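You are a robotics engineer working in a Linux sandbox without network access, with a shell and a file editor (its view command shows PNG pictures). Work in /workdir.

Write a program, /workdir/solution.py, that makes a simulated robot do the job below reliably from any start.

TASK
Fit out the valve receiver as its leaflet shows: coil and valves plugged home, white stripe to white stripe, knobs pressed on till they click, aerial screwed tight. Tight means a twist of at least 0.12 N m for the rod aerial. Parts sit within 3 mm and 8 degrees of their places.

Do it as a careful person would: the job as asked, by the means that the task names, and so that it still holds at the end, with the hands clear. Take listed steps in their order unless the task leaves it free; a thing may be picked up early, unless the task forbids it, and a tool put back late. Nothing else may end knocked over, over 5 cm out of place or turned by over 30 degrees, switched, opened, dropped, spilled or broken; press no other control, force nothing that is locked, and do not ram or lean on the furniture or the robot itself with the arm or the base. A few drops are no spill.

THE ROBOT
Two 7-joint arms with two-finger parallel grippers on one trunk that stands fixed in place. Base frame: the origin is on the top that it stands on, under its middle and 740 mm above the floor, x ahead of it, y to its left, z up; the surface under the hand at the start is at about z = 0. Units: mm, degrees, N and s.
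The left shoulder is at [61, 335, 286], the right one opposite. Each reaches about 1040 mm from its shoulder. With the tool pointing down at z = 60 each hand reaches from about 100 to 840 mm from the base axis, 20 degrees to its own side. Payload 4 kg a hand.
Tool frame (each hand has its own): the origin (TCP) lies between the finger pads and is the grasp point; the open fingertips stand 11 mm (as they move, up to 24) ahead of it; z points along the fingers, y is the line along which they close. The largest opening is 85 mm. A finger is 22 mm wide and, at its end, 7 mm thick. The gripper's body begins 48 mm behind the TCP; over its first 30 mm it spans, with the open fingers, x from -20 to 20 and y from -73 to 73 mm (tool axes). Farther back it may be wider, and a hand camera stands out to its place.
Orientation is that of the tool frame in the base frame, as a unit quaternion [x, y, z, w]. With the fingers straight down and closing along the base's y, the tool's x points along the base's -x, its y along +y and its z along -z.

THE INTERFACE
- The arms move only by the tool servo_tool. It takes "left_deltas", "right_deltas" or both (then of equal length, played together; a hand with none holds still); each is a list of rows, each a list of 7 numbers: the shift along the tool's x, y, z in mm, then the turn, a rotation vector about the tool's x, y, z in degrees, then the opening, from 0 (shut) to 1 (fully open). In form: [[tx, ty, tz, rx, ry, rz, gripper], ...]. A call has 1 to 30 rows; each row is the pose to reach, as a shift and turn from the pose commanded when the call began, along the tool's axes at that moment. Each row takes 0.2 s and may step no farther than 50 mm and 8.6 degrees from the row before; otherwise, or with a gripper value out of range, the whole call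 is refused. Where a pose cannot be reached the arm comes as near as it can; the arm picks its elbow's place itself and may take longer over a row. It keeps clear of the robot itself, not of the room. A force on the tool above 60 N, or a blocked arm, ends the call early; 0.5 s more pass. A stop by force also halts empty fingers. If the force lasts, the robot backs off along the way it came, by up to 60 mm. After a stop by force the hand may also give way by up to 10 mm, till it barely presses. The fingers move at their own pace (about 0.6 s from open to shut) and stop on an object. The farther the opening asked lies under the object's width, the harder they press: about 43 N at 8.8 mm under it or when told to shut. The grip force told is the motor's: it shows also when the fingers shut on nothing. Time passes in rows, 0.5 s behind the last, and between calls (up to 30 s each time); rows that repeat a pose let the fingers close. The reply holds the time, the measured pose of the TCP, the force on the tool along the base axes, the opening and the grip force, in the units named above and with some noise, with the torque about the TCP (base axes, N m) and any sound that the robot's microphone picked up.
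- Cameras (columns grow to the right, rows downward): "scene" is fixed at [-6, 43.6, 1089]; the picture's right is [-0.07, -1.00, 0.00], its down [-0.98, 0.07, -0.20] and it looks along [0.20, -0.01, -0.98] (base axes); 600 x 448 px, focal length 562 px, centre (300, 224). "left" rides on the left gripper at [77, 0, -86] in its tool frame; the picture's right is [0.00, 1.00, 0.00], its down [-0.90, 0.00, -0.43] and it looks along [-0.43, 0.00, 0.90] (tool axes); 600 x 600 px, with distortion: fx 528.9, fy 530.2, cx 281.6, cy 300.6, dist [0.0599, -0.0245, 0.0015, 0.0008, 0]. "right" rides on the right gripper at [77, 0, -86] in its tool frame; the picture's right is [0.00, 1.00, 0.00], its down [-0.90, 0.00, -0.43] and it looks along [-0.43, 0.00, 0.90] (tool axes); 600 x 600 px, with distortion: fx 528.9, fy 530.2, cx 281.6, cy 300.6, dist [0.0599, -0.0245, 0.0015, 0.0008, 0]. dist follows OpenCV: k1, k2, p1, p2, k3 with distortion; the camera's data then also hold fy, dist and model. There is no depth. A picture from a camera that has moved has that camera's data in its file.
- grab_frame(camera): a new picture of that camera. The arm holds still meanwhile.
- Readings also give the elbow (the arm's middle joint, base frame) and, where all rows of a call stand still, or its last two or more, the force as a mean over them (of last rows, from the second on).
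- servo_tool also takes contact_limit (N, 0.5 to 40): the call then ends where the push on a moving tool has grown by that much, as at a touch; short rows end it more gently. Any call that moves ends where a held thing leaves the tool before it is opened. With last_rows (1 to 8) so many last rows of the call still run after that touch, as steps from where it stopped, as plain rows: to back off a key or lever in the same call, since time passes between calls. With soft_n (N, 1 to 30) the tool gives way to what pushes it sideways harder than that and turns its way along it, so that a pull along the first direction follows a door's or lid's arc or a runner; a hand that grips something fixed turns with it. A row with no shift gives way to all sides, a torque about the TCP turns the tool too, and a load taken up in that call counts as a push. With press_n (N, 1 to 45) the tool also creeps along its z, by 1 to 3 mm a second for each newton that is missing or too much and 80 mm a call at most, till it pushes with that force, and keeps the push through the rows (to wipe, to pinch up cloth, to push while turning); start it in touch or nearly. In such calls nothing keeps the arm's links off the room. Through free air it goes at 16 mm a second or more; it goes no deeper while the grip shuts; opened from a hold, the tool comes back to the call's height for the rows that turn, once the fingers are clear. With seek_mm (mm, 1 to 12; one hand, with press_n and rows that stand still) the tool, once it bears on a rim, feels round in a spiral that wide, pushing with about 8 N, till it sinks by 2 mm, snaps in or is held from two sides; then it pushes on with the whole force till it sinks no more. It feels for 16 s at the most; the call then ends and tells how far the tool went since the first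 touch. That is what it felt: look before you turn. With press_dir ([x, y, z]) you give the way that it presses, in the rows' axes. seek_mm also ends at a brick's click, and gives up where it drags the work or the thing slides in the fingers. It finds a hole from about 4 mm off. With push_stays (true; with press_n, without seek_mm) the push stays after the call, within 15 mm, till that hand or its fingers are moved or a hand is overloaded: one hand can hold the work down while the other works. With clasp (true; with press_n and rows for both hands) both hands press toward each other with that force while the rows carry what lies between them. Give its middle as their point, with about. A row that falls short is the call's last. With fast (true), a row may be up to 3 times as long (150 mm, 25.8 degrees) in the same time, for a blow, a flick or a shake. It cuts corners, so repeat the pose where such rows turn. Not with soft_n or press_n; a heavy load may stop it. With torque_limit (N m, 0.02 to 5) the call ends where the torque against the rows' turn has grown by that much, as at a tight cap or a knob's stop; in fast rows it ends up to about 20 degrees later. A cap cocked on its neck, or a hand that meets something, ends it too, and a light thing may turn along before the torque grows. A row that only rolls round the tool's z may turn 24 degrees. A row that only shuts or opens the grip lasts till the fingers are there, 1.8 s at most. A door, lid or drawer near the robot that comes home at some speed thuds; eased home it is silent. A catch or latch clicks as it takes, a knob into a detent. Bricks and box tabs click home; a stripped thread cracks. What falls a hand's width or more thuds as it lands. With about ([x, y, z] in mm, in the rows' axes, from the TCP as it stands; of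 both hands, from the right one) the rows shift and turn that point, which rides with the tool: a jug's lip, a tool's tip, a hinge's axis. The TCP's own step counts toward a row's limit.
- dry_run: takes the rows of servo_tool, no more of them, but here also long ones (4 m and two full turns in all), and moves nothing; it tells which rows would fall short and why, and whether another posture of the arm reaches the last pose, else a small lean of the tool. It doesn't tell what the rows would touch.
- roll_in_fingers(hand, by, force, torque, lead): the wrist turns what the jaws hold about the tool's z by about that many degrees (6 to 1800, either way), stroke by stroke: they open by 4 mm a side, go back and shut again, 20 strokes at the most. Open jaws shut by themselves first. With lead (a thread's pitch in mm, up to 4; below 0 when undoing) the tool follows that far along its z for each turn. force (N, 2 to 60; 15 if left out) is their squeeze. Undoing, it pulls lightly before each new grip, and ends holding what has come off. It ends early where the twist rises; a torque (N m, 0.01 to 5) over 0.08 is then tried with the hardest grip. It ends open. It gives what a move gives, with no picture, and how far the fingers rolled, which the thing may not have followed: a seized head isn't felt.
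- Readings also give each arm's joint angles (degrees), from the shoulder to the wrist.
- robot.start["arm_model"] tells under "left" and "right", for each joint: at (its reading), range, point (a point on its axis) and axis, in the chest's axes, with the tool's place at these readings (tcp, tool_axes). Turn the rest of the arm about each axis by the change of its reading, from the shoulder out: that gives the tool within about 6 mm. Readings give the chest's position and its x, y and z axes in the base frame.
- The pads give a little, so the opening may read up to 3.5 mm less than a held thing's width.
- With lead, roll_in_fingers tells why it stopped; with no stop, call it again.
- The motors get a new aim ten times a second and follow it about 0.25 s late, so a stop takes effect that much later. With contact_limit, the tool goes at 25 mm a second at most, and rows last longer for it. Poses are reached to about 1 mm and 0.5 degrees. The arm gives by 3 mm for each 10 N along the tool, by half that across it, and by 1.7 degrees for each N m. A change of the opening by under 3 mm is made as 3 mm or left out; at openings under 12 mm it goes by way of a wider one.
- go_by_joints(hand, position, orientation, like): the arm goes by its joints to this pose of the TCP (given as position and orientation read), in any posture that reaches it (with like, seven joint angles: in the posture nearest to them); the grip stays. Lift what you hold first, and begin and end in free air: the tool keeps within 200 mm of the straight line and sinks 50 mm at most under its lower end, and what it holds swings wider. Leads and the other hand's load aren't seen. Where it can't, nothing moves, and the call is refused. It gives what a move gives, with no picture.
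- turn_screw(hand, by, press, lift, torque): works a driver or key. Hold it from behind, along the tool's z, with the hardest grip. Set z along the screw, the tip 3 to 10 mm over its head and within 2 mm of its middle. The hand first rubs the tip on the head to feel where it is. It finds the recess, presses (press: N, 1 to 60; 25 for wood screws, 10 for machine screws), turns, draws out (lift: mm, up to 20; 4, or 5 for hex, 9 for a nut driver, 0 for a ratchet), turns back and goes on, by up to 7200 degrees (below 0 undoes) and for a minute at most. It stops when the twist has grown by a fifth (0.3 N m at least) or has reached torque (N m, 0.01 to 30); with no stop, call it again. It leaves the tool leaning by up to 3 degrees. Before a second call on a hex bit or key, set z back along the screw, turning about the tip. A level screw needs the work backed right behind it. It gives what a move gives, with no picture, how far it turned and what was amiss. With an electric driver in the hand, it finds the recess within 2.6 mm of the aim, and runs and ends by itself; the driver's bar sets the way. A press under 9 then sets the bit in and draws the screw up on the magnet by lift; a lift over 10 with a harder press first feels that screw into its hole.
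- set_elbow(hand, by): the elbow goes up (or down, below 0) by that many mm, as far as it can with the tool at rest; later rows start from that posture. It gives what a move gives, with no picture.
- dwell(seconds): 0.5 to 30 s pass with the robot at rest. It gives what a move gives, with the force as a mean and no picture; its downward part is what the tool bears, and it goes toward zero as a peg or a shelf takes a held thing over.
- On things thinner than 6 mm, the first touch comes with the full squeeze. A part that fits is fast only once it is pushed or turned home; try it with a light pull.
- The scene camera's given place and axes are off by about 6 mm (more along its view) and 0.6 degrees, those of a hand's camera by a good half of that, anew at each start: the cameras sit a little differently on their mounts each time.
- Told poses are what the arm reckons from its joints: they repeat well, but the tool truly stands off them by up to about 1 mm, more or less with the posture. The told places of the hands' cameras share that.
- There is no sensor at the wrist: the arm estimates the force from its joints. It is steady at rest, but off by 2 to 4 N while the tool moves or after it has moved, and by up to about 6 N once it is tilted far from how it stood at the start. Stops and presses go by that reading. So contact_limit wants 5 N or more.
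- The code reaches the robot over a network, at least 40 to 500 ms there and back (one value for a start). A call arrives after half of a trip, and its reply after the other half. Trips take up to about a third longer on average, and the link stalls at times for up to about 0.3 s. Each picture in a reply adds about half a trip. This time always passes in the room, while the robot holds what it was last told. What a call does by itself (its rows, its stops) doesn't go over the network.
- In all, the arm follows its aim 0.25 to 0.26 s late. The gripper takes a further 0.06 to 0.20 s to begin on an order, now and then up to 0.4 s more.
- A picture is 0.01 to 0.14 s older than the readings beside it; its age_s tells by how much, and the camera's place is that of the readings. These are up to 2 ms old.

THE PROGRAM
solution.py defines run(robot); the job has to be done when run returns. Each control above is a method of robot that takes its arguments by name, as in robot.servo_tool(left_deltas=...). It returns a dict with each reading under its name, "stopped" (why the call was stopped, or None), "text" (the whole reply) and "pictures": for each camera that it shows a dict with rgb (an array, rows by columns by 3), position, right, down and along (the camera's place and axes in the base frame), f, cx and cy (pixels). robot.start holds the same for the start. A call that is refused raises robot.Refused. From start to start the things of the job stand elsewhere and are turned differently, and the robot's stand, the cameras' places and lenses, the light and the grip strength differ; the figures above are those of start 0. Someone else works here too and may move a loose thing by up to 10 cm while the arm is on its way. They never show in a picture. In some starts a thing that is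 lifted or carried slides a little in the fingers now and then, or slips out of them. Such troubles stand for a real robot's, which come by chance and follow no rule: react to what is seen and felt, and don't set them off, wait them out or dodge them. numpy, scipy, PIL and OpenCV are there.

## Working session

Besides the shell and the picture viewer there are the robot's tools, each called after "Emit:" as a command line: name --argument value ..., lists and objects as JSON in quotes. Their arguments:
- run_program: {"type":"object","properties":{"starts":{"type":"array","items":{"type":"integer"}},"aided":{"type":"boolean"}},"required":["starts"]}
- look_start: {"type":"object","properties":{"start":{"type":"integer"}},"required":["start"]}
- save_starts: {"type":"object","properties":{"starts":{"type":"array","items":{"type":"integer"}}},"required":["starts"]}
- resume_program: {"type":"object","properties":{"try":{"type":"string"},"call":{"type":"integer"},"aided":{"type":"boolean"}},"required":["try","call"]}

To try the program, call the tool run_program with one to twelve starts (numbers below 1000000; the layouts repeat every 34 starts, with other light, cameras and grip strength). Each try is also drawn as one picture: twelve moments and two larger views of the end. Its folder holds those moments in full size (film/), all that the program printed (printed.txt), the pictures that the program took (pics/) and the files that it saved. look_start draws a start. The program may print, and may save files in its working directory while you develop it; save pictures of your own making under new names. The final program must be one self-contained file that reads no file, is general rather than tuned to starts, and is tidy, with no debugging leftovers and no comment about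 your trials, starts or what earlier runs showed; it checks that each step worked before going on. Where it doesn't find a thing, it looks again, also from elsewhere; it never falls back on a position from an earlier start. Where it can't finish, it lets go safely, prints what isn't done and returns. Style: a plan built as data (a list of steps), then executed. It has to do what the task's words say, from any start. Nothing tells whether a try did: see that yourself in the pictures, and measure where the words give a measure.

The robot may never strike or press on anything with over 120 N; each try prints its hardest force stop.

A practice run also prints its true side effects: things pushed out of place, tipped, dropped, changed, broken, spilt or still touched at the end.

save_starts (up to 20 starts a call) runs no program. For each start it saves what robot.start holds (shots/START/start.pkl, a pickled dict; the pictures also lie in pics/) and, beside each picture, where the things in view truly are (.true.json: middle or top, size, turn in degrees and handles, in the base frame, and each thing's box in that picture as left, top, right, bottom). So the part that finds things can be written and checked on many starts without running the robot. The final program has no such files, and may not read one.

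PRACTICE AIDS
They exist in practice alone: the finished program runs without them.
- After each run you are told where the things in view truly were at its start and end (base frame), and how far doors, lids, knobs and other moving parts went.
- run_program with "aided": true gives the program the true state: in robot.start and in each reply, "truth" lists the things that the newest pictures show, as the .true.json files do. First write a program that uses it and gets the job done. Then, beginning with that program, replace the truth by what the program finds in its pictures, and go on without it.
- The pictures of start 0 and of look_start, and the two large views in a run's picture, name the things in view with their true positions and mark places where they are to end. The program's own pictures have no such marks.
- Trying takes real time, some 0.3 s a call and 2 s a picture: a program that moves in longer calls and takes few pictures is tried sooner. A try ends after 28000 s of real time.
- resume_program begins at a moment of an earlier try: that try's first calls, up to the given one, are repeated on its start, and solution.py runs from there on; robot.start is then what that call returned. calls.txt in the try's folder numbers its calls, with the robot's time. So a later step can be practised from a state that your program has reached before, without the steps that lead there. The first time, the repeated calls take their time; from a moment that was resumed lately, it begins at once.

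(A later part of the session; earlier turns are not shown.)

```bash
cd /workdir && cat dev/s5_scene.py dev/s6_hand.py
```

```text
# ---------------------------------------------------------------------------------------------
# What is known about the table
# ---------------------------------------------------------------------------------------------

PART_SEEN, OUTLINE_SEEN = 0.26, 0.5


class Trouble(Exception):
    """Something did not go as planned."""


class Refusal(Trouble):
    """The robot would not make a move."""


def upright(place):
    return place[2, 2] > 0.8


def parallax(place, views):
    """The widest angle between the lines of sight on a place."""
    rays = [view.pose[:3, 3] - place for view in views if view.sees(place[None])[1][0]]
    return max((angle_between(a, b) for a, b in itertools.combinations(rays, 2)), default=0.0)


def judge(part, guess, views, level=False):
    """How convincingly the views show a part near the guess, and its pose there; level keeps height and tilt."""
    free = 0.02 if level else 1.0
    slack = (4, 4, 4 * free, 2 * free, 2 * free, 0) if upright(guess) else (5 * free, 4, 4, 8, 6 * free, 0)
    found = fit(part, guess, views, slack, blurs=(3, 1.5, 0.8))
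    return found.support * colour_match(part, found.pose, views) ** 0.5, found.pose


class Scene:
    """The poses of the things, as they were last seen."""

    def __init__(self):
        self.board = self.leaflet = self.cabinet = None
        self.loose, self.seated = {}, []

    def seat(self, part):
        return self.cabinet @ shift(*part.seat)

    def part_solids(self, without=None):
        places = {**self.loose, **{part: self.seat(part) for part in self.seated}}
        return [solid for part in places if part is not without for solid in moved(part.solids, places[part])]

    def obstacles(self, without=None):
        """What stands on the table and the board."""
        return (moved(BOARD_SOLIDS[1:] + WALLS, self.board) + moved(LEAFLET_SOLIDS, self.leaflet)
                + moved(CABINET_SOLIDS, self.cabinet) + self.part_solids(without))

    def solids(self):
        if self.cabinet is None:
            return moved(TABLE, shift(z=190))
        return TABLE + moved(BOARD_SOLIDS[:1], self.board) + self.obstacles()

    def find_board(self, views):
        fits = [fit(BOARD, guess @ shift(z=-20), views, (8, 8, 0, 0, 0, 2), (2, 0.3), (5, 3, 1.5, 0.7))
                for guess in search(BOARD.patches, views, 20, range(-12, 13, 2), 4, 2)]
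        best = max(fits, key=lambda found: found.support, default=None)
        leaflets = search(LEAFLET_PATCHES, views, 4, range(-8, 9), 3, 1)
        if best is None or best.support < OUTLINE_SEEN or not leaflets:
            return False
        self.board, self.leaflet = best.pose, shift(z=-4) @ leaflets[0]
        return True

    def fit_cabinet(self, guess, views, slack, loose, blurs):
        seated = [solid for part in self.seated for solid in moved(part.solids, guess @ shift(*part.seat))]
        return fit(CABINET, guess, [view.behind(seated) for view in views], slack, loose, blurs)

    def find_cabinet(self, views):
        fits = [self.fit_cabinet(guess @ shift(x, 0, CABINET_TOP - 80) @ turn(z=flip), views,
                                 (6, 6, 2, 1, 1, 3), (2, 0.3), (4, 2, 1, 0.5))
                for guess in search(CABINET.patches, views, 80, range(0, 360, 4), 4, 1)
                for flip in (0, 180) for x in (-12, 0, 12)]
        best = max(fits, key=lambda found: found.support, default=None)
        if best is None or best.support < OUTLINE_SEEN:
            return False
        self.cabinet = best.pose
        return True

    def confirm_cabinet(self, views):
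        found = self.fit_cabinet(self.cabinet, views, (3, 3, 0.7, 0.3, 0.3, 1), (0, 0), (3, 1.5, 0.7, 0.35))
        if found.support >= OUTLINE_SEEN:
            self.cabinet = found.pose
        return found.support >= OUTLINE_SEEN

    def clear_of_others(self, part, views):
        others = (moved(CABINET_SOLIDS[:1], self.cabinet) + moved(LEAFLET_SOLIDS, self.leaflet) + MAST[:2]
                  + self.part_solids(part))
        return [view.behind(others) for view in views]

    def guesses(self, part, views, floor):
        """Poses in which the part may rest on a surface at this height."""
        lying = search(part.patches(False), views, floor + part.width(0, part.length) / 2, range(0, 360, 10), 2.5, 4)
        band, foot = 0.8 * part.bands[-1][1], floor + (0 if part.kind == "knob" else 14)
        standing = search(part.patches(True), views, foot + band, [0], 2.5, 3)
        return ([guess @ turn(y=90) @ shift(z=-part.middle) for guess in lying]
                + [guess @ shift(z=-band) for guess in standing])

    def find(self, part, views, floors=(BOARD_TOP,)):
        """Search the views for a loose part."""
        views = self.clear_of_others(part, views)
        guesses = [guess for floor in floors for guess in self.guesses(part, views, floor)]
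        if part.kind != "knob":
            guesses += [self.board @ shift(*hole, RACK_TOP) for hole in RACK_HOLES + [AERIAL_PEG]]
        score, place = max((judge(part, guess, views) for guess in guesses), key=lambda found: found[0],
                           default=(0, None))
        if score >= PART_SEEN:
            self.loose[part] = judge(part, place, views)[1]
        return score >= PART_SEEN

    def confirm(self, part, views):
        """Whether the part still shows where it was; its pose is brought up to date."""
        views = self.clear_of_others(part, views)
        score, place = judge(part, self.loose[part], views)
        if score >= PART_SEEN:
            no_depth = parallax(apply(place, part.middle * UP), views) < 8
            self.loose[part] = judge(part, self.loose[part], views, level=True)[1] if no_depth else place
        return score >= PART_SEEN

    def in_sight(self, part, view):
        """The share of a loose part that the view should show."""
        return self.clear_of_others(part, [view])[0].sees(apply(self.loose[part], part.balls[:, :3]))[1].mean()

    def gone_from(self, part, view):
        """Whether the view looks at the part's place and shows nothing like it."""
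        return (self.in_sight(part, view) > 0.6
                and judge(part, self.loose[part], self.clear_of_others(part, [view]))[0] < PART_SEEN / 2)

    def refresh(self, views):
        """Follow up the loose parts that are in full sight, and the cabinet."""
        outline = apply(self.cabinet, CABINET.lines[0])
        if max(view.sees(outline)[1].mean() for view in views) > 0.3 and not self.confirm_cabinet(views):
            self.find_cabinet(views)
        for part in list(self.loose):
            if max(self.in_sight(part, view) for view in views) > 0.8 and not self.confirm(part, views):
                self.find(part, views)


# ---------------------------------------------------------------------------------------------
# Moving a hand
# ---------------------------------------------------------------------------------------------

CRUISE = 220.0  # above everything that stands on the table
SWIVELS = (0, 25, -25, 50, -50)
GIVE = 0.3  # mm by which the arm gives for each newton


def aimed(eye, along, up):
    """The tool's pose at which its camera stands at the eye and looks along a direction."""
    return frame(eye, along, np.cross(along, up)) @ inverse(CAMERA)


class Hand:
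    """One arm with its gripper, its camera and what it holds."""

    def __init__(self, robot, side, scene):
        self.robot, self.side, self.scene = robot, side, scene
        self.arm = Arm(robot.start["arm_model"][side], np.array(robot.start["chest position"]))
        self.sign = 1 if side == "left" else -1
        self.other, self.mount, self.opening, self.snapped = None, np.eye(4), FULL_OPENING, False
        self.part, self.hold = None, None  # what it holds, and that thing's pose in the tool's frame
        self.read(robot.start)
        self.aim = self.pose  # the pose last commanded

    def read(self, reply):
        self.pose = pose(reply[f"{self.side}_position"],
                         Rotation.from_quat(reply[f"{self.side}_orientation"]).as_matrix())
        self.joints, self.force = np.array(reply[f"{self.side}_joint angles"]), np.array(reply[f"{self.side}_force"])
        self.width, self.twist = reply[f"{self.side}_grip_width"], reply[f"{self.side}_ft_torque"][2]

    def command(self, name, **arguments):
        """Give the robot an order, and notice what is heard and what has left the fingers."""
        try:
            reply = getattr(self.robot, name)(**arguments)
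        except self.robot.Refused as refusal:
            raise Refusal(f"the {self.side} arm refused a move: {refusal}") from refusal
        self.read(reply)
        self.other.read(reply)
        self.aim = self.pose
        self.snapped |= any(sound in reply["text"].partition("heard:")[2] for sound in ("snap", "click"))
        for hand in (self, self.other):
            if hand.part and hand.width < 0.5 * hand.part.width(hand.part.crown, hand.part.crown + 30):
                part, hand.part = hand.part, None
                raise Trouble(f"the {part.name} slipped out of the {hand.side} hand")
        return reply

    def look(self):
        view = View(self.side, self.robot.grab_frame(camera=self.side)["pictures"][self.side], self.mount)
        return view.behind(moved(finger_solids(self.width), self.pose) + self.other.solids(with_part=False))

    # Its shape among the other things

    def solids(self, with_part=True):
        load = moved(self.part.solids, self.hold) if self.part and with_part else []
        return (self.arm.base() + self.arm.links(self.joints)
                + moved(finger_solids(self.width) + PALM + load, self.pose))

    def body(self):
        """The balls that move with the tool, in its frame."""
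        rows = hand_balls(round(self.width))
        return np.vstack([rows, placed(self.part.balls, self.hold)]) if self.part else rows

    def beyond_own_arm(self):
        return self.scene.solids() + MAST + self.other.solids()

    def surroundings(self):
        return self.beyond_own_arm() + self.arm.base()

    def links_clear(self, joints, solids):
        return clearance(balls(self.arm.links(joints)), solids, 10) > 5

    def posture(self, goals, solids):
        """Joint angles for the first of the goals from which the arm can go on through the others, or None."""
        for swivel in SWIVELS:
            joints = first = self.arm.posture(goals[0], swivel)
            for goal in goals[1:]:
                if self.arm.allows(joints):
                    joints = self.arm.follow(goal, joints) if self.arm.reaches(goal) else None
            if self.arm.allows(joints) and self.links_clear(first, solids) and self.links_clear(joints, solids):
                return first
        return None

    def raised(self, place, height=CRUISE):
        """The pose straight above, at which the hand and its load are no lower than the height."""
        rows = placed(self.body(), place)
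        return shift(z=max(0.0, height - (rows[:, 2] - rows[:, 3]).min())) @ place

    def rest(self):
        board = shift(340) if self.scene.board is None else self.scene.board
        place = apply(board, (-10, (330 if self.scene.board is None else 420) * self.sign, 330))
        return pointing_down(place, self.arm.outward(place))

    def resting_solids(self):
        return (self.arm.base() + self.arm.links(self.arm.posture(self.rest()))
                + moved(finger_solids(FULL_OPENING) + PALM, self.rest()))

    # Long ways, by the joints

    def free_between(self, start, end):
        """Whether the arm can go evenly by its joints from one posture to another."""
        steps = np.linspace(start, end, 3 + int(np.abs(end - start)[:6].max() / 2 + abs(end[6] - start[6]) / 10))
        tools = [self.arm.forward(joints)[0] for joints in steps]
        gaps, solids = clearance(placed(self.body(), tools), self.surroundings(), 20), self.beyond_own_arm()
        return (gaps.min() > min(gaps[0], gaps[-1], 20) - 2
                and all(self.links_clear(joints, solids) for joints in steps[3::4]))

    def route(self, stops, onward):
        """Postures for the stops if the way through them is free, else None."""
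        postures, solids = [self.joints], self.beyond_own_arm()
        for stop in stops:
            joints = self.posture([stop, *onward] if stop is stops[-1] else [stop], solids)
            if joints is None or not self.free_between(postures[-1], joints):
                return None
            postures.append(joints)
        return postures[1:]

    def swing(self, goal, joints):
        """Go by the joints to a pose, a wide turn in two halves."""
        change = np.abs(joints - self.joints).max()
        if change > 170:
            halfway = (joints + self.joints) / 2
            self.swing(self.arm.forward(halfway)[0], halfway)
        if change > 1.5:
            self.command("go_by_joints", hand=self.side, position=goal[:3, 3].tolist(), like=joints.tolist(),
                         orientation=Rotation.from_matrix(goal[:3, :3]).as_quat().tolist())
            self.keep_aim(goal)

    def travel(self, goal, onward=()):
        """Go through free air to a pose from which the onward ones can be reached, over the top if need be."""
        ways = [[]]
        for height in (CRUISE, CRUISE + 60):
            here, there = self.raised(self.pose, height), self.raised(goal, height)
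            ways += [[there], [here], [here, there], [here, self.rest()], [here, self.rest(), there]]
        for way in ways:
            postures = self.route(way + [goal], onward)
            if postures is not None:
                with contextlib.suppress(Refusal):
                    for stop, joints in zip(way + [goal], postures):
                        self.swing(stop, joints)
                    return self.settle(goal)
        raise Trouble(f"the {self.side} arm finds no free way")

    def park(self):
        if apart(self.pose, self.rest())[0] > 20:
            self.travel(self.rest())

    # Short ways, in straight lines

    def keep_aim(self, aim):
        if max(apart(self.pose, aim)) < 1.4:
            self.aim = aim

    def rows(self, rows, **options):
        """Play rows of shifts and turns; returns whether they were stopped."""
        rows = [[*map(float, row), self.opening / FULL_OPENING] for row in rows]
        return bool(self.command("servo_tool", **{f"{self.side}_deltas": rows}, **options)["stopped"])

    def slide(self, goal, step=35.0, **options):
        """Go straight towards a pose, by so many mm in each row; returns whether the hand was stopped."""
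        start, way = self.aim, inverse(self.aim) @ goal
        distance, angle = apart(start, goal)
        count = min(29, max(1, math.ceil(distance / step), math.ceil(angle / 6)))
        shares = np.r_[np.arange(1, count + 1) / count, 1]
        stopped = self.rows(shares[:, None] * np.r_[way[:3, 3], rotation_vector(way)], **options)
        gone = (inverse(start) @ self.pose)[:3, 3] @ way[:3, 3] / max(distance, 1) ** 2
        self.keep_aim(between(start, goal, gone) if stopped else goal)
        return stopped

    def settle(self, goal, step=35.0):
        """Go straight to a pose and make sure of being there."""
        for _ in range(3):
            if max(apart(self.aim, goal)) < 0.05 or self.slide(goal, step):
                break
        if max(apart(self.pose, goal)) > 2.5:
            raise Trouble(f"the {self.side} hand did not get where it should")

    def touch_down(self, goal, step=5.0, force=6.0):
        """Go straight towards a pose till something is touched; returns how far short of it the hand is."""
        self.slide(goal, step, contact_limit=force)
        return apart(self.pose, goal)[0]

    def push(self, direction, force, reach):
        """Push ever harder till something snaps, the force is met or the reach is used up; then ease off."""
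        start, depth, gone = self.aim, 0.0, 0.0
        for _ in range(14):
            missing = force + self.force @ direction
            if self.snapped or missing < 2.5 or gone > reach:
                break
            depth += min(4.0, GIVE * missing)
            if self.slide(pose(depth * direction) @ start, 1.5):
                return
            self.aim, gone = pose(depth * direction) @ start, (self.pose - start)[:3, 3] @ direction
        if depth > gone + 1:
            self.slide(pose((gone + 1) * direction) @ start, 4.0)
            self.aim = pose((gone + 1) * direction) @ start

    def feel_for_hole(self, direction):
        self.rows(np.zeros((6, 6)), press_n=14, seek_mm=4, press_dir=(direction @ self.pose[:3, :3]).tolist())

    def withdraw(self, back=60.0):
        """Back out along the fingers if there is little room, and rise above the things on the table."""
        if back and clearance(placed(self.body(), self.pose), self.surroundings()) < 25:
            self.slide(self.aim @ shift(z=-back))
        if apart(self.aim, self.raised(self.aim))[0] > 1:
            self.slide(self.raised(self.aim))

    # The fingers

    def set_jaws(self, opening):
        opening, aim = min(opening, FULL_OPENING), self.aim
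        if opening != self.opening:
            self.opening = opening
            self.rows(np.zeros((1, 6)))
            self.aim = aim

    def grip(self, part, place, width):
        """Shut the fingers on a part that should be so wide between them."""
        self.set_jaws(0)
        if not max(3, width - 6) < self.width < width + 4:
            self.set_jaws(width + 14)
            raise Trouble(f"the {self.side} hand did not get hold of the {part.name}")
        self.part, self.hold = part, inverse(self.pose) @ place
        height, centred = self.held_at(), (1, 0, 1)
        self.hold = frame(apply(self.hold, height * UP) * centred, self.hold[:3, 2] * centred,
                          self.hold[:3, 0]) @ shift(z=-height)

    def held_at(self):
        """The height on the held part that is nearest to the pads."""
        return apply(inverse(self.hold), (0, 0, fingertip(self.width) - 11))[2]

    def holds_from_above(self):
        return self.hold[2, 2] < -0.8

    def release(self, spare=12.0):
        self.part = None
        self.set_jaws(self.width + spare)
```

```bash
cd /workdir && cat dev/s7_grasp.py
```

```text
# ---------------------------------------------------------------------------------------------
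# Choosing where and how to hold
# ---------------------------------------------------------------------------------------------

APPROACH = 60.0
STAGE = np.array([350.0, 0.0, 275.0])  # where the hands meet


@dataclass
class Grasp:
    hand: Hand
    tool: np.ndarray
    width: float
    opening: float
    cost: float

    def above(self):
        """Where the straight approach along the fingers begins."""
        return self.tool @ shift(z=-APPROACH)

    def hover(self):
        return shift(z=max(30.0, CRUISE + 25 - self.above()[2, 3])) @ self.above()

    def way(self):
        """Poses that the hand passes as it comes down and as it lifts the part."""
        return ([between(self.tool, self.above(), share) for share in (0.15, 0.3, 0.6, 1)]
                + [between(self.above(), self.hover(), share) for share in (0.25, 0.5, 1)]
                + [shift(z=rise) @ self.tool for rise in (12, 25, 50, 100)])


def grip_pose(height, azimuth, pitch, depth, width):
    """The tool's pose on a part: from above at pitch 0, from the side at 90, the tips so deep past its axis."""
    return shift(z=height) @ turn(z=azimuth) @ turn(y=180 + pitch) @ shift(z=depth - fingertip(width))


def crown_grip(part, azimuth, pitch=0.0):
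    width = part.width(part.crown, part.crown + 37)
    return grip_pose(part.crown + 8, azimuth, pitch, 8, width), width


def grips_on(part, place, anywhere):
    """Ways to hold a resting part: their awkwardness, the tool's pose and the width between the pads."""
    if upright(place):
        for azimuth, pitch in itertools.product(range(0, 360, 15), (0, 8, -8, 16, -16, 24, -24)):
            grip, width = crown_grip(part, azimuth, pitch)
            yield abs(pitch) / 2, place @ grip, width
        return
    place = frame(place[:3, 3], place[:3, 2], UP)
    heights = np.arange(6, part.length - 12, 12) if anywhere else part.waist + np.array([0, -4, 3])
    for height, roll, lean, side, depth in itertools.product(heights, (0, 12, -12, 24, -24, 36, -36),
                                                             (0, 12, -12, 24, -24, 36, -36), (0, 1), (10, 7, 4)):
        width = part.width(height - 11, height + 11)
        grip = grip_pose(height, roll + 180 * side, (90 + lean) * (1 - 2 * side), depth, width)
        off = abs(height - part.middle) / 10 if anywhere else abs(height - part.waist) / 3
        yield off + (abs(roll) + abs(lean)) / 6 + (10 - depth) / 2 + (1 - side), place @ grip, width


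def crowding(gap, wanted):
    """The cost of having less room than is wanted; without end where there is none."""
    return np.where(gap > 0.7, 30 * np.clip(1 - gap / wanted, 0, 1) ** 2, np.inf)


def detour(hand, tool, before):
    """Prefers the nearer arm, and a grasp like the one that a hand is already set for."""
    reach = np.linalg.norm(tool[:3, 3] - hand.arm.shoulder) / 60
    if before is None:
        return reach
    return reach + (min(8.0, sum(apart(before.tool, tool)) / 8) if hand is before.hand else 14.0)


def best_grasp(scene, part, hands, anywhere, failed, before):
    """The least awkward grasp on a loose part that one of the hands can reach with room to spare, or None."""
    floor = TABLE + moved(BOARD_SOLIDS[:1], scene.board)
    things = scene.obstacles(part) + MAST + hands[0].arm.base() + hands[0].other.arm.base()
    itself = moved(part.solids, scene.loose[part])
    grips, grasps = list(grips_on(part, scene.loose[part], anywhere)), []
    for width in {grip[2] for grip in grips}:
        costs, tools, _ = map(np.array, zip(*(grip for grip in grips if grip[2] == width)))
        costs = costs + crowding(clearance(placed(hand_balls(round(width)), tools), floor, 4), 3.0)
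        costs = costs + crowding(clearance(placed(balls(PALM), tools), itself, 6), 5.0)
        tools, costs = tools[costs < np.inf], costs[costs < np.inf]
        for spare in (20, 13, 8) if len(tools) else ():
            body = placed(hand_balls(round(width + spare)), tools)
            totals = (costs + 60 / spare + crowding(clearance(body, things, 10), 8.0)
                      + crowding(clearance(body, floor, 4), 2.0))
            grasps += [Grasp(hand, tool, width, width + spare, total + detour(hand, tool, before))
                       for hand in hands for tool, total, near in zip(tools, totals, hand.arm.reaches(tools))
                       if near and total < np.inf]
    best, around = None, {hand: scene.solids() + MAST + hand.other.resting_solids() for hand in hands}
    for grasp in sorted(grasps, key=lambda grasp: grasp.cost)[:600]:
        if best and grasp.cost > best.cost:
            break
        if any(other.hand is grasp.hand and max(apart(other.tool, grasp.tool)) < 13 for other in failed):
            continue
        grasp.cost += crowding(clearance(placed(hand_balls(round(grasp.opening)), grasp.way()), things, 10).min(), 8.0)
        if grasp.cost < (best.cost if best else np.inf) and grasp.hand.posture(
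                [grasp.hover(), grasp.above(), grasp.tool], around[grasp.hand]) is not None:
            best = grasp
    return best


def meetings(giver):
    """Poses of the giver at which the two hands would stand in a V, the held part's crown towards the taker."""
    fingers, crown = inverse(giver.hold)[:3, 2], -UP
    part_v = frame(giver.held_at() * UP, fingers - crown, fingers + crown + 1e-3 * inverse(giver.hold)[:3, 1])
    for swing, lean in sorted(itertools.product((0, 15, -15), repeat=2), key=lambda pair: np.abs(pair).sum()):
        stage_v = frame(STAGE, (0, -giver.sign, 0), -UP) @ turn(x=swing) @ turn(y=lean)
        yield stage_v @ inverse(part_v) @ inverse(giver.hold)


def taking(giver, giver_pose):
    """The best grasp on the crown of the part that the giver holds at this pose, or None."""
    taker, part, place = giver.other, giver.part, giver_pose @ giver.hold
    hand = moved(finger_solids(giver.width) + PALM, giver_pose)
    grasps = []
    for azimuth in range(0, 360, 15):
        grip, width = crown_grip(part, azimuth)
        grasp = Grasp(taker, place @ grip, width, width + 24, 0)
        way = [grasp.tool @ shift(z=-back) for back in (0, 15, 30, 60)]
        gap = min(clearance(placed(hand_balls(round(opening)), way), hand, 20).min()
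                  for opening in (width, grasp.opening))
        grasp.cost = crowding(gap, 15.0) + angle_between(grasp.tool[:3, 0], (1, 0, 0)) / 10
        grasps.append(grasp)
    solids = giver.scene.solids() + MAST
    return next((grasp for grasp in sorted(grasps, key=lambda grasp: grasp.cost) if grasp.cost < np.inf
                 and taker.posture([grasp.tool @ shift(z=-part.length - 15), grasp.tool], solids) is not None), None)


def roomiest(hand, tools, opening, part, height):
    """The tool's pose at a part's place that has the most room and that the arm reaches from so high above."""
    scene = hand.scene
    others = scene.part_solids(part) + moved(LEAFLET_SOLIDS, scene.leaflet) + MAST + hand.arm.base()

    def awkwardness(tool):
        way = [shift(z=rise) @ tool for rise in (0, 15, 30, 60, 90)]
        gap = clearance(placed(hand_balls(round(opening)), way), others, 15).min()
        return 30 * (1 - gap / 15) + angle_between(tool[:3, 0], heading(hand.arm.outward(tool[:3, 3]))) / 40

    for tool in sorted(tools, key=awkwardness):
        if hand.posture([shift(z=height) @ tool, tool], hand.beyond_own_arm()) is not None:
            return tool
    raise Trouble(f"the {hand.side} arm does not reach the place of the {part.name}")


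def upright_over(hand, part, height, opening):
    """The tool's pose on the axis of a part in its place, the fingertips at a height on it."""
    tips = hand.scene.seat(part) @ shift(z=height + fingertip(opening))
    return roomiest(hand, [tips @ turn(z=yaw) @ turn(y=180) for yaw in range(0, 360, 15)], opening + 12, part, 50)


def spot_for(hand):
    """The tool's pose for laying the held part on a free spot of the board, or standing it if held from above."""
    part, scene, choices = hand.part, hand.scene, []
    rest = np.eye(4) if hand.holds_from_above() else inverse(frame((0, 0, 0), -inverse(hand.hold)[:3, 2] * (1, 1, 0), UP))
    rest = shift(*-apply(rest, part.middle * UP)[:2]) @ rest
    rest = shift(z=BOARD_TOP - (placed(part.balls, rest) @ (0, 0, 1, -1)).min()) @ rest
    body = np.vstack([hand.body()[::3], hand_balls(round(hand.width + 20))[::3],
                      placed(balls([box((-38, -38, 5), (38, 38, 20), 7)]), hand.hold)])
    things = scene.obstacles() + MAST + hand.arm.base() + hand.other.solids()
    for x, y in itertools.product(range(-125, 126, 25), range(-330, 331, 30)):
        tools = np.array([scene.board @ shift(x, y) @ turn(z=yaw) @ rest @ inverse(hand.hold)
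                          for yaw in range(0, 360, 45)])
        gaps = clearance(placed(body, tools), things, 30)
        choices += [(abs(x) / 40 + abs(y) / 30 - gap, tool) for gap, tool in zip(gaps, tools)
                    if gap > 3 and hand.arm.reaches(tool)]
    for _, tool in sorted(choices, key=lambda choice: choice[0]):
        if hand.posture([hand.raised(tool), tool], hand.beyond_own_arm()) is not None:
            return tool
    raise Trouble(f"there is no free spot for the {part.name}")
```

```bash
cd /workdir && cat dev/s8_job.py
```

```text
# ---------------------------------------------------------------------------------------------
# The job
# ---------------------------------------------------------------------------------------------

SEARCH_ORDER = [RED, ORANGE_KNOB, COIL, AERIAL, GOLD, CREAM_KNOB, SILVER, CLEAR]  # the plainest first
SURVEY = [("left", 310), ("right", -450), ("right", -200), ("left", 50)]
LINE_UP = 100.0  # how far above its place a part is brought first
ENTERED = {"valve": 10.3, "knob": 7.0}  # a part that stands prouder than this has missed its holes or its shaft
TIGHT = 0.12  # N m


class Job:
    def __init__(self, robot):
        self.scene = Scene()
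        self.left, self.right = self.hands = [Hand(robot, side, self.scene) for side in ("left", "right")]
        self.left.other, self.right.other = self.right, self.left
        self.failed_grasps, self.overview, self.doubts = [], [], collections.Counter()

    # Looking

    def look_over_table(self, lean=0.0):
        """Pictures of the whole table from high above, looking back towards the robot by so many degrees."""
        views = []
        for side, y in SURVEY:
            hand = getattr(self, side)
            if abs(y - hand.other.pose[1, 3]) < 330:
                hand.other.park()
            hand.travel(aimed((340 + 3 * lean, y, 500), turn(y=lean)[:3, :3] @ -UP, (1, 0, 0)))
            if not hand.part:
                hand.set_jaws(FULL_OPENING)
            views.append(hand.look().behind(moved(hand.part.solids, hand.pose @ hand.hold) if hand.part else []))
        return views

    def find_receiver(self):
        for lean in (0, 20, -10):
            self.overview = self.look_over_table(lean)
            if self.scene.find_board(self.overview) and self.scene.find_cabinet(self.overview):
                return
        raise Trouble("the receiver is not to be seen")

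    def calibrate(self):
        """Find how each camera sits on its hand, by turning the hand over the cabinet."""
        scene, views, slack = self.scene, [], (3, 3, 1.5, 1, 1, 1)
        for hand in self.hands:
            hand.other.park()
            middle, own = np.r_[scene.cabinet[:2, 3], CRUISE + 30], []
            for swing in sorted((-110, 0, 110), key=lambda swing: swing * hand.sign):
                hand.travel(pointing_down(middle, hand.arm.outward(middle) + swing))
                own.append(hand.look())
            if not scene.confirm_cabinet(own[-1:]):
                scene.find_cabinet(own)
            found = scene.fit_cabinet(scene.cabinet, own, slack, (3, 0.4), (5, 3, 2, 1, 0.5))
            if found.support < OUTLINE_SEEN:
                raise Trouble(f"the {hand.side} camera does not show the cabinet where it should")
            scene.cabinet = found.pose
            views += self.remount(found.mounts, own)
        found = scene.fit_cabinet(scene.cabinet, views + self.overview, slack, (3, 0.4), (2, 1, 0.5, 0.3))
        if found.support >= OUTLINE_SEEN:
            scene.cabinet = found.pose
            self.remount(found.mounts, [])

    def remount(self, mounts, views):
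        """Correct the cameras' places on the hands, and the views that were taken with them."""
        for side, mount in mounts.items():
            getattr(self, side).mount = getattr(self, side).mount @ mount
        self.overview, views = ([view.at(view.pose @ mounts.get(view.camera, np.eye(4))) for view in group]
                                for group in (self.overview, views))
        return views

    def find_parts(self):
        self.scene.find_board(self.overview)
        missing = [part for part in SEARCH_ORDER if not self.scene.find(part, self.overview)]
        if missing:
            views = self.look_over_table(20)
            for part in missing:
                self.scene.find(part, views)

    def find_again(self, part):
        scene = self.scene
        for lean in (0, 20, -10):
            views = self.look_over_table(lean)
            if not scene.confirm_cabinet(views):
                scene.find_cabinet(views)
            for other in SEARCH_ORDER:
                if other not in scene.seated and not (other in scene.loose and scene.confirm(other, views)):
                    scene.loose.pop(other, None)
                    scene.find(other, views, (BOARD_TOP, CABINET_TOP + PANEL) if other is part else (BOARD_TOP,))
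            if part in scene.loose:
                return
        raise Trouble(f"the {part.name} is not to be seen")

    def look_twice(self, hand, place, onward=()):
        """Pictures from beside a pose and from the pose itself, so that depth can be told."""
        hand.other.park()
        sides = [pose(80 * unit(way * place[:3, axis] * (1, 1, 0))) @ place for axis in (1, 0) for way in (1, -1)]
        sides = [side for side in sides if clearance(placed(hand.body(), side), hand.surroundings()) > 15
                 and hand.posture([side, place], hand.beyond_own_arm()) is not None]
        views = []
        for stop, then in [(side, [place]) for side in sides[:1]] + [(place, onward)]:
            hand.travel(stop, then)
            views.append(hand.look())
        return views

    # Getting hold of a part

    def holder(self, part):
        return next((hand for hand in self.hands if hand.part is part), None)

    def fitters(self, part):
        """The hands that reach the part's place."""
        tools = np.array([pointing_down(apply(self.scene.seat(part), (part.crown + rise) * UP))
                          for rise in (15, 25 + LINE_UP)])
        return [hand for hand in self.hands if hand.arm.reaches(tools).all()] or self.hands

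    def choose_grasp(self, part, before=None):
        """A grasp from which the part can go on to its place, or else one to move it into the open with."""
        pickers = [hand if upright(self.scene.loose[part]) else hand.other for hand in self.fitters(part)]
        direct = best_grasp(self.scene, part, pickers, False, self.failed_grasps, before)
        if direct and direct.cost < 45:
            return direct
        other = best_grasp(self.scene, part, self.hands, True, self.failed_grasps, before)
        if direct and not (other and other.cost < direct.cost - 20):
            return direct
        if other is None:
            self.failed_grasps.clear()
            del self.scene.loose[part]
            raise Trouble(f"there is no room to take hold of the {part.name}")
        return other

    def see_closely(self, part, views):
        """Bring what is in sight up to date, and make sure of the part."""
        scene = self.scene
        if scene.gone_from(part, views[-1]):
            del views[:-1]
        scene.refresh(views)
        if not scene.confirm(part, views) and not scene.find(part, views):
            del scene.loose[part]
            raise Trouble(f"the {part.name} is not where it was")

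    def close_in(self, part):
        """Bring a hand to just above the part, looking on the way; returns the grasp."""
        grasp = self.choose_grasp(part)

        def stands(views):
            """Plan the grasp afresh; tells whether it has stayed much the same."""
            nonlocal grasp
            self.see_closely(part, views)
            before, grasp = grasp, self.choose_grasp(part, grasp)
            return grasp.hand is before.hand and max(apart(before.tool, grasp.tool)) < 30

        for _ in range(5):
            hand = grasp.hand
            views = self.look_twice(hand, grasp.hover(), [grasp.above(), grasp.tool])
            if stands(views):
                hand.set_jaws(grasp.opening)
                hand.settle(grasp.hover())
                hand.settle(grasp.above())
                if stands(views + [hand.look()]):
                    return grasp
                hand.withdraw(0)
        raise Trouble(f"the {part.name} keeps turning up elsewhere")

    def pick_up(self, part):
        if part not in self.scene.loose:
            self.find_again(part)
        grasp = self.close_in(part)
        hand = grasp.hand
        self.failed_grasps.append(grasp)
        hand.set_jaws(grasp.opening)
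        hand.settle(grasp.above())
        if hand.touch_down(grasp.tool, force=8) > 3:
            raise Trouble(f"something is in the way of the fingers at the {part.name}")
        hand.grip(part, self.scene.loose[part], grasp.width)
        self.failed_grasps.clear()
        del self.scene.loose[part]
        hand.slide(shift(z=25) @ hand.aim, 8)
        hand.withdraw(0)

    def put_down(self, hand):
        part = hand.part
        hand.other.park()
        tool = spot_for(hand)
        hand.travel(hand.raised(tool), [tool])
        hand.settle(shift(z=35) @ tool)
        hand.touch_down(shift(z=-8) @ tool, 2.0, 5.0)
        self.scene.loose[part] = hand.pose @ hand.hold
        hand.release(20)
        hand.withdraw()

    def check_hold(self, hand, views, loose=(0.0, 0.0)):
        """Bring the part's pose in the hand up to date from views taken at the hand's present pose."""
        part, views = hand.part, [view.at(inverse(hand.pose) @ view.pose) for view in views]
        pads = shift(z=fingertip(hand.width) - 11)
        best = None
        for slid, swung in [(0, 0), (0, 12), (0, -12), (8, 0), (-8, 0), (0, 25), (0, -25), (16, 0), (-16, 0)]:
            guess = pads @ turn(y=swung) @ inverse(pads) @ hand.hold @ shift(z=slid)
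            found = fit(part, guess, views, (2, 2, 3, 3, 3, 0), loose)
            if best is None or found.support > best.support + 0.03:
                best = found
        if best.support < 0.25:
            raise Trouble(f"the {part.name} does not show in the {hand.side} hand")
        hand.hold = best.pose
        return best.support

    def hand_over(self, giver):
        """The other hand takes the part by its crown."""
        taker, part = giver.other, giver.part
        self.check_hold(giver, [giver.look()])
        solids = self.scene.solids() + MAST
        meeting = next((place for place in meetings(giver)
                        if giver.posture([place], solids) is not None and taking(giver, place)), None)
        if meeting is None:
            return self.put_down(giver)
        taker.park()
        giver.travel(meeting)
        grasp = taking(giver, meeting)
        taker.set_jaws(grasp.opening)
        taker.travel(grasp.tool @ shift(z=part.crown - part.length - 25), [grasp.tool])
        self.check_hold(giver, [giver.look(), taker.look()], (0.7, 0.1))
        grasp = taking(giver, giver.pose)
        if grasp is None or apart(taker.pose, grasp.tool)[1] > 40:
            raise Trouble(f"the {part.name} has shifted in the {giver.side} hand")
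        taker.settle(grasp.tool @ shift(z=part.crown - part.length - 10))
        if taker.touch_down(grasp.tool, force=8) > 3:
            raise Trouble(f"something is in the way of the fingers at the {part.name}")
        taker.grip(part, giver.pose @ giver.hold, grasp.width)
        giver.release(30)
        giver.slide(giver.aim @ shift(z=-50))

    def fetch(self, part):
        """Get the part into a hand that holds it from above and reaches its place; returns that hand."""
        for _ in range(8):
            hand = self.holder(part)
            if hand is None:
                self.pick_up(part)
            elif hand.holds_from_above() and hand in self.fitters(part):
                return hand
            elif not hand.holds_from_above() and hand.held_at() < part.waist + 8 and hand.other in self.fitters(part):
                self.hand_over(hand)
            else:
                self.put_down(hand)
        raise Trouble(f"the {part.name} cannot be taken by its top")

    def glimpse(self, hand, view, guess):
        """The fit of the held part in a view of the hand's own camera."""
        return fit(hand.part, guess, [view.at(inverse(hand.pose) @ view.pose)], (2, 2, 2, 2, 2, 0))

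    def inspect(self, hand):
        """Show the held part to the other camera from all sides, to find its foot and, on a valve, its stripe.

        Returns how the part shows meanwhile in the hand's own camera.
        """
        part, viewer, views = hand.part, hand.other, []
        show = frame(STAGE, (0, hand.sign, 1), (-1, 0, 0))
        shows = [show @ turn(z=spin) @ turn(y=180) @ shift(z=-hand.hold[2, 3]) for spin in (-120, 0, 120)]
        if hand.joints[6] > 0:
            shows.reverse()
        if np.linalg.norm(hand.pose[:3, 3] - STAGE) > 150:
            viewer.park()
            hand.travel(shows[0])
        viewer.set_jaws(FULL_OPENING)
        viewer.travel(frame(apply(show, (0, 0, -5)), (0, hand.sign, -1), -show[:3, 2]) @ shift(z=-62))
        for place in shows:
            hand.travel(place)
            view = viewer.look()
            views.append(view.at(inverse(hand.pose) @ view.pose))
        found = max((fit(part, hand.hold @ shift(z=slid), views, (2, 2, 4, 3, 3, 0), (1.5, 0.3))
                     for slid in (0, -6, 6, -12)), key=lambda found: found.support)
        if found.support < 0.4:
            self.check_hold(hand, [hand.look(), viewer.look()], (0.7, 0.1))
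            raise Trouble(f"the {part.name} has shifted in the {hand.side} hand")
        if part.kind == "valve":
            azimuth = stripe_azimuth(found.pose, found.views)
            if azimuth is None:
                raise Trouble(f"the stripe of the {part.name} does not show")
            found = fit(dataclasses.replace(part, keyed=True), found.pose @ turn(z=azimuth + 90), found.views,
                        (1, 1, 1, 1, 1, 3), (1.0, 0.2), (1.0, 0.6, 0.35))
        hand.hold = found.pose
        return self.glimpse(hand, hand.look(), hand.hold)

    # Putting a part in its place

    def check_slip(self, hand, view, before):
        """Make sure that the part still sits in the fingers as it did at its inspection."""
        now = self.glimpse(hand, view, before.pose)
        points = hand.part.balls[:, :3]
        old, new = (now.views[0].sees(apply(place, points))[0] for place in (before.pose, now.pose))
        drift = np.median(np.linalg.norm(new - old, axis=1))
        if (drift > 5 or now.support < 0.5 * before.support) and self.doubts[hand.part] < 2:
            self.doubts[hand.part] += 1
            raise Trouble(f"the {hand.part.name} has shifted in the {hand.side} hand")
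        return drift, now.support, before.support

    def line_up(self, hand):
        """Bring the held part to just above its place; returns the tool's pose with the part at home."""
        part, scene, views = hand.part, self.scene, []
        glimpse = None if part.kind == "knob" else self.inspect(hand)
        hand.other.park()
        yaws = [0] if part.kind == "valve" else range(0, 360, 10)
        tools = [scene.seat(part) @ turn(z=yaw) @ inverse(hand.hold) for yaw in yaws]
        turned = inverse(scene.seat(part)) @ roomiest(hand, tools, hand.width + 12, part, LINE_UP) @ hand.hold

        def tool(rise):
            return scene.seat(part) @ shift(z=rise) @ turned @ inverse(hand.hold)

        hand.travel(tool(LINE_UP), [tool(0)])
        for rise in (LINE_UP, 40):
            hand.settle(tool(rise))
            view, before = hand.look(), scene.cabinet
            if glimpse:
                self.check_slip(hand, view, glimpse)
            else:
                self.check_hold(hand, [view])
            views.append(view.behind(moved(part.solids, hand.pose @ hand.hold)))
            if not scene.confirm_cabinet(views) or apart(before, scene.cabinet)[0] > 8:
                hand.withdraw(0)
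                self.find_receiver()
                raise Trouble("the cabinet is not where it was")
        hand.settle(tool(24))
        return tool(0)

    def standing_proud(self, hand):
        return (inverse(self.scene.seat(hand.part)) @ hand.pose @ hand.hold)[2, 3]

    def let_go(self, hand):
        self.scene.seated.append(hand.part)
        hand.release()
        hand.slide(shift(z=30) @ hand.aim, 10)

    def push_home(self, part):
        """Plug in a valve or press on a knob."""
        hand = self.fetch(part)
        home = self.line_up(hand)
        down, hand.snapped = -self.scene.cabinet[:3, 2], False
        hand.touch_down(home, 2.0)
        hand.push(down, 14, self.standing_proud(hand) + 2)
        if not hand.snapped and self.standing_proud(hand) > ENTERED[part.kind]:
            hand.feel_for_hole(down)
        if not hand.snapped and self.standing_proud(hand) > ENTERED[part.kind]:
            hand.slide(shift(z=30) @ hand.aim, 8)
            raise Trouble(f"the {part.name} does not go into its place")
        hand.push(down, 40, self.standing_proud(hand) + 2)
        self.let_go(hand)
        if not hand.snapped:
            self.press_down(hand, part)
        hand.withdraw(0)

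    def press_down(self, hand, part):
        """Press a part that stands in its place home with the shut fingertips."""
        down, hand.snapped = -self.scene.cabinet[:3, 2], False
        self.scene.seated.remove(part)
        self.scene.loose[part] = self.scene.seat(part) @ shift(z=3)
        tool = upright_over(hand, part, part.length, 0)
        hand.withdraw(0)
        hand.set_jaws(0)
        hand.travel(shift(z=50) @ tool, [tool])
        hand.settle(shift(z=20) @ tool)
        hand.touch_down(shift(z=-3) @ tool, 2.0)
        hand.push(down, 52, 10)
        proud = (tool - hand.pose)[:3, 3] @ down
        hand.slide(shift(z=30) @ hand.aim, 10)
        if not hand.snapped and abs(proud) > 1.8:
            raise Trouble(f"the {part.name} does not go home")
        del self.scene.loose[part]
        self.scene.seated.append(part)
        return proud

    def set_on_stud(self, part):
        hand = self.fetch(part)
        hand.touch_down(self.line_up(hand), 1.5, 5.0)
        if not 2.5 < self.standing_proud(hand) < 9:
            hand.slide(shift(z=30) @ hand.aim, 8)
            raise Trouble(f"the {part.name} does not sit on its stud")
        self.scene.seated.append(part)
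        hand.release(18)
        return hand

    def screw_on(self, part):
        if part in self.scene.seated:
            hand = min(self.fitters(part), key=lambda hand: apart(hand.pose, self.scene.seat(part))[0])
        else:
            hand = self.set_on_stud(part)
        grip = upright_over(hand, part, part.crown, 7)
        hand.withdraw(0)
        hand.other.park()
        hand.set_jaws(25)
        hand.travel(shift(z=60) @ grip, [grip])
        try:
            self.run_down(hand, part, grip)
            self.tighten(hand, part, grip)
        finally:
            hand.set_jaws(25)
        hand.withdraw(0)

    def run_down(self, hand, part, grip):
        """Roll the aerial down its thread, turn by turn, till it stiffens."""
        for turns in range(10):
            hand.settle(shift(z=max(0, 5 - turns)) @ grip, 15)
            reply = hand.command("roll_in_fingers", hand=hand.side, by=360, force=30, torque=0.17, lead=1.0)
            hand.opening = hand.width
            if "on nothing" in reply["text"]:
                self.scene.seated.remove(part)
                raise Trouble(f"the {part.name} is not on its stud")
            if turns >= 3 and (reply["strokes"] > 5 or "stopped" in reply["text"]):
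                return

    def tighten(self, hand, part, grip):
        """Turn the aerial on with the full grip till the fingers slip, and measure the twist that it takes."""
        twists = []
        for _ in range(24):
            hand.set_jaws(17)
            hand.settle(grip @ turn(z=-20))
            hand.set_jaws(0)
            if hand.width < 3:
                self.scene.seated.remove(part)
                raise Trouble(f"the {part.name} is not on its stud")
            hand.slide(grip @ turn(z=20))
            held = hand.twist
            hand.set_jaws(17)
            twists.append(held - hand.twist)
            if len(twists) >= 6 and np.median(twists[-6:]) >= TIGHT + 0.01:
                print(f"The {part.name} takes a twist of {np.median(twists[-6:]):.2f} N m.")
                return
        raise Trouble(f"the {part.name} is not tight")

    def clear_hands(self):
        for hand in self.hands:
            hand.withdraw()
        for hand in self.hands:
            hand.park()

    def recover(self, afresh):
        """Take the hands out of harm's way; to begin afresh, they put down what they hold."""
        for hand in sorted(self.hands, key=lambda hand: hand.part is not None):
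            hand.withdraw(0 if hand.part else 60)
        for hand in self.hands:
            if hand.part and afresh:
                self.put_down(hand)


PLAN = [
    ("find the receiver", Job.find_receiver),
    ("calibrate the cameras", Job.calibrate),
    ("find the parts", Job.find_parts),
    ("plug in the green coil", Job.push_home, COIL),
    ("plug in the red valve", Job.push_home, RED),
    ("plug in the gold valve", Job.push_home, GOLD),
    ("plug in the silver valve", Job.push_home, SILVER),
    ("plug in the clear valve", Job.push_home, CLEAR),
    ("press on the cream knob", Job.push_home, CREAM_KNOB),
    ("press on the orange knob", Job.push_home, ORANGE_KNOB),
    ("screw on the aerial", Job.screw_on, AERIAL),
    ("take the hands clear", Job.clear_hands),
]
TRIES = 8


def attempt(job, action, *arguments):
    """Try a step till it has worked; returns whether it has."""
    for tries in range(1, TRIES + 1):
        try:
            action(job, *arguments)
            return True
        except Trouble as trouble:
            print(f"Trouble: {trouble}.")
            with contextlib.suppress(Trouble):
                job.recover(afresh=tries % 4 == 0)
    return False


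def run(robot):
    job = Job(robot)
    for done, (_, action, *arguments) in enumerate(PLAN):
        if not attempt(job, action, *arguments):
            with contextlib.suppress(Trouble):
                job.clear_hands()
            print("Not done: " + "; ".join(name for name, *_ in PLAN[done:]) + ".")
            return
    print("The receiver is fitted out.")
```

```bash
cd /workdir && cat dev/wrap.py dev/rp.py dev/mk.py; ls runs | tail -8; ls runs/019_start3 | head
```

```text
# ======================= DEV ONLY =======================
import pickle as _pk, time as _time, traceback as _tb, builtins as _bi
np.set_printoptions(suppress=True, precision=1, linewidth=200)
_LOG = []; _T = [0.0]; _DEPTH = [0]; _STOP_AFTER = globals().get('_STOP_AFTER')
def log(*a): _LOG.append(f"{_T[0]:6.1f} " + '  ' * _DEPTH[0] + ' '.join(str(x) for x in a))
def _six(T): return np.r_[T[:3, 3], rotation_vector(T)]
class _Rec:
    def __init__(s, robot):
        s.r = robot; s.start = robot.start; s.Refused = robot.Refused; s.calls = []; s.truth = {}
    def __getattr__(s, name):
        def call(**k):
            try: r = getattr(s.r, name)(**k)
            except s.Refused as e:
                s.calls.append((name, k, str(e))); log('REFUSED', name, e); raise
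            _T[0] = r.get('t', _T[0])
            q = dict(r); q['pictures'] = {c: {a: b for a, b in p.items() if a != 'rgb'} for c, p in r.get('pictures', {}).items()}
            s.calls.append((name, k, q))
            if name != 'grab_frame':
                h = k.get('hand') or ('left' if 'left_deltas' in k else 'right')
                extra = [l[:110] for l in r['text'].split('\n') if not l.startswith(('left', 'right', 'chest', 't:'))]
                opts = {a: b for a, b in k.items() if a in ('contact_limit', 'press_n', 'seek_mm', 'by', 'torque_limit')}
                log(f'#{len(s.calls)}', name[:5], h[0], np.array(r[h + '_position']), 'J', np.round(r[h + '_joint angles']).astype(int), 'F', np.array(r[h + '_force']), 'w', r[h + '_grip_width'], r[h + '_gripper_force'], 'tz', r[h + '_ft_torque'][2], opts or '', *extra)
            else: log(f'#{len(s.calls)} pic', k['camera'])
            return r
        return call
def _trace(cls, name, after=None):
    f = getattr(cls, name)
    def g(*a, **k):
        lab = ' '.join(getattr(x, 'name', None) or getattr(x, 'side', '') for x in a if isinstance(x, (Part, Hand)))
        if after is None: log('>', name, lab); _DEPTH[0] += 1
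        try: r = f(*a, **k)
        except Trouble as e:
            if not getattr(e, 'seen', 0): e.seen = 1; log('TROUBLE', e)
            raise
        finally:
            if after is None: _DEPTH[0] -= 1
        if after: log(name, lab, after(r, *a))
        return r
    g.__name__ = name; setattr(cls, name, g)
_fit0 = fit
FITS = []
def fit(shape, start, views, *a, **k):
    r = _fit0(shape, start, views, *a, **k); _fit0.last = r; FITS.append((shape, start, r, len(_LOG))); del FITS[:-1]; return r
def _sc(part, S, V): return f"{judge(part, S.loose[part], S.clear_of_others(part, V))[0]:.2f} {S.loose[part][:3, 3]} {np.round(S.loose[part][:3, 2] * 100).astype(int)}" if part in S.loose else '-'
for _n in 'find_receiver calibrate find_parts find_again close_in pick_up put_down hand_over inspect line_up push_home plug_in press_on screw_on clear_hands recover set_on_stud run_down tighten check_seats press_down look_twice'.split():
    if hasattr(Job, _n): _trace(Job, _n)
_trace(Scene, 'find', lambda r, S, p, V, *a: f'{r} ' + _sc(p, S, V))
_trace(Scene, 'confirm', lambda r, S, p, V: f'{r} ' + _sc(p, S, V))
_trace(Scene, 'find_cabinet', lambda r, S, V: f'{r} {_six(S.cabinet) if r else 0}')
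_trace(Scene, 'confirm_cabinet', lambda r, S, V: f'{_fit0.last.support:.2f} {_six(S.cabinet)}')
_trace(Job, 'choose_grasp', lambda g, J, p, *a: f'{g.hand.side} cost {g.cost:.0f} w {g.width:.0f}/{g.opening:.0f} at {g.tool[:3, 3]} lean {angle_between(g.tool[:3, 2], -UP):.0f} on part {(inverse(J.scene.loose[p]) @ g.tool)[:3, 3]}')
_trace(Job, 'check_hold', lambda r, J, h, *a: f'{r:.2f} {h.hold[:3, 3]} {np.round(h.hold[:3, 2] * 100, 1)}')
_trace(Job, 'standing_proud', lambda r, J, h: _six(inverse(J.scene.seat(h.part)) @ h.pose @ h.hold))
_trace(Job, 'check_slip', lambda r, *a: np.round(np.array(r) * (1, 100, 100), 1))
_trace(Job, 'press_down', lambda r, *a: f'proud {r:.1f}')
_trace(Job, 'inspect', lambda r, J, h: f'{h.hold[:3, 3]} {np.round(h.hold[:3, 2] * 100, 1)}')
_sa0 = stripe_azimuth
def stripe_azimuth(*a):
    r = _sa0(*a); f = _fit0.last; log('stripe', r, f'{f.support:.2f}', f.pose[:3, 3], np.round(f.pose[:3, 2] * 100, 1), *[_six(m) for m in f.mounts.values()]); return r
PLAN[:] = [(n, getattr(Job, a.__name__), *r) for n, a, *r in PLAN]
if _STOP_AFTER: del PLAN[_STOP_AFTER:]
_run0 = run; _init0 = Job.__init__; JOB = []
def _init(s, r): _init0(s, r); JOB.append(s)
Job.__init__ = _init
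def print(*a):
    log('PRINT', *a); _bi.print(f'[{_T[0]:.0f}]', *a)
def run(robot, save=True):
    rec = _Rec(robot); t0 = _time.process_time()
    try: _run0(rec)
    except Exception: print(_tb.format_exc()[-900:])
    finally:
        if save:
            open('log.txt', 'w').write('\n'.join(_LOG))
            st = dict(robot.start); st['pictures'] = {}
            S = JOB[0].scene
            _pk.dump(dict(start=st, calls=rec.calls, scene=(S.board, S.leaflet, S.cabinet, {p.name: T for p, T in S.loose.items()}), mounts=[h.mount for h in JOB[0].hands]), open('rec.pkl', 'wb'))
        _bi.print(f'cpu {_time.process_time() - t0:.0f} t {_T[0]:.0f}')
"""offline replay: exec(open) the run's own solution.py (or current dev source) against its recorded replies"""
import sys,pickle,glob,cv2,numpy as np,types,os
sys.path.insert(0,'/workdir/dev'); sys.path.insert(0,'/workdir/tmp')
from mont import mont
class Refused(Exception): pass
class End(BaseException): pass
class Replay:
    Refused=Refused
    def __init__(s,d,upto=None):
        s.d=d; r=pickle.load(open(d+'/rec.pkl','rb')); s.start=r['start']; s.calls=r['calls']; s.n=0; s.upto=upto or len(s.calls)
        s.files=sorted((f for f in glob.glob(d+'/pics/*.png') if not os.path.basename(f).startswith('000_')),key=lambda f:int(os.path.basename(f).split('_')[0])); s.k=0
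    def __getattr__(s,name):
        def call(**k):
            if s.n>=s.upto: raise End
            n,a,r=s.calls[s.n]; s.n+=1
            if n!=name: print('DIVERGED at',s.n,n,name); raise End
            if isinstance(r,str): raise Refused(r)
            r=dict(r); r['pictures']={c:dict(p) for c,p in r['pictures'].items()}
            for c,p in r['pictures'].items():
                p['rgb']=cv2.imread(s.files[s.k])[...,::-1]; s.k+=1
            return r
        return call
def module(path):
    m=types.ModuleType('m'); sys.modules['m']=m; exec(compile(open(path).read(),path,'exec'),m.__dict__); return m
def draw(m,shape,T,v,size=300,half=75,text=''):
    L=v.at(m.inverse(T)@v.pose); P,D=shape.edges(L.pose[:3,3]); uv,ok=L.sees(P)
    c0=np.array([[0,0,shape.middle]]); c=L.sees(c0)[0][0]; h=half*v.focal[0]/np.linalg.norm(L.pose[:3,3]-c0); s=size/2/h
    im=cv2.warpAffine(v.rgb[...,::-1].astype(np.uint8),np.array([[s,0,size/2-s*c[0]],[0,s,size/2-s*c[1]]]),(size,size),flags=cv2.INTER_CUBIC)
    for u,o in zip((uv-c)*s+size/2,ok): cv2.circle(im,(int(u[0]*8),int(u[1]*8)),3,(0,255,0) if o else (0,0,255),-1,cv2.LINE_AA,3)
    cv2.putText(im,text,(3,12),0,0.42,(0,255,255),1)
    return im
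def fits(d,upto=None,keep=lambda n,shape,fn:True):
    """replays and returns the module and all fits as (call number, caller, shape, start, result, views)"""
    m=module(d+'/solution.py'); R=Replay(d,upto); out=[]; f0=m._fit0
    def f(shape,start,views,*a,**k):
        r=f0(shape,start,views,*a,**k); fr=sys._getframe(2); names=[]
        while fr and len(names)<4: names.append(fr.f_code.co_name); fr=fr.f_back
        fn='<'.join(names)
        if keep(R.n,shape,fn): out.append((R.n,fn,shape,start,r,views))
        return r
    m._fit0=f; m._bi=types.SimpleNamespace(print=lambda *a:None)
    try: m.run(R,save=False)
    except End: pass
    return m,out
if __name__=='__main__':
    d=sys.argv[1]; ns=[int(x) for x in sys.argv[2].split(',')]; name=sys.argv[3]; half=float(sys.argv[4]) if len(sys.argv)>4 else 70
    m,F=fits(d,max(ns),lambda n,s,fn:n in ns and name in getattr(s,'name','cab') and '_sc' not in fn)
    ims=[]
    for n in ns:
        c=[f for f in F if f[0]==n]
        if c:
            f=c[-1] if 'check_hold' not in c[-1][1] else max(c,key=lambda f:f[4].support)
            ims+=[draw(m,f[2],f[4].pose,v,400,half,f'#{n} {f[1][:24]} {f[4].support:.2f}') for v in f[4].views[-4:]]
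    mont(ims,min(4,len(ims)),'/workdir/tmp/a.png')
import glob,sys
src=''.join(open(f).read() for f in sorted(glob.glob('/workdir/dev/s[0-9]_*.py')))
open('/workdir/dev/sol.py','w').write(src)
mode=sys.argv[1] if len(sys.argv)>1 else ''
dev=src+(f'\n_STOP_AFTER={int(sys.argv[2])}\n' if len(sys.argv)>2 else '')+open('/workdir/dev/wrap.py').read()
open('/workdir/dev/soldev.py','w').write(dev)
if mode=='dev': open('/workdir/solution.py','w').write(dev)
if mode=='final': open('/workdir/solution.py','w').write(src)
016_start8
016_start9
017_start4
018_start4
019_start2
019_start3
019_start4
019_start5
calls.txt
film
film.png
log.txt
pics
printed.txt
rec.pkl
solution.py
```

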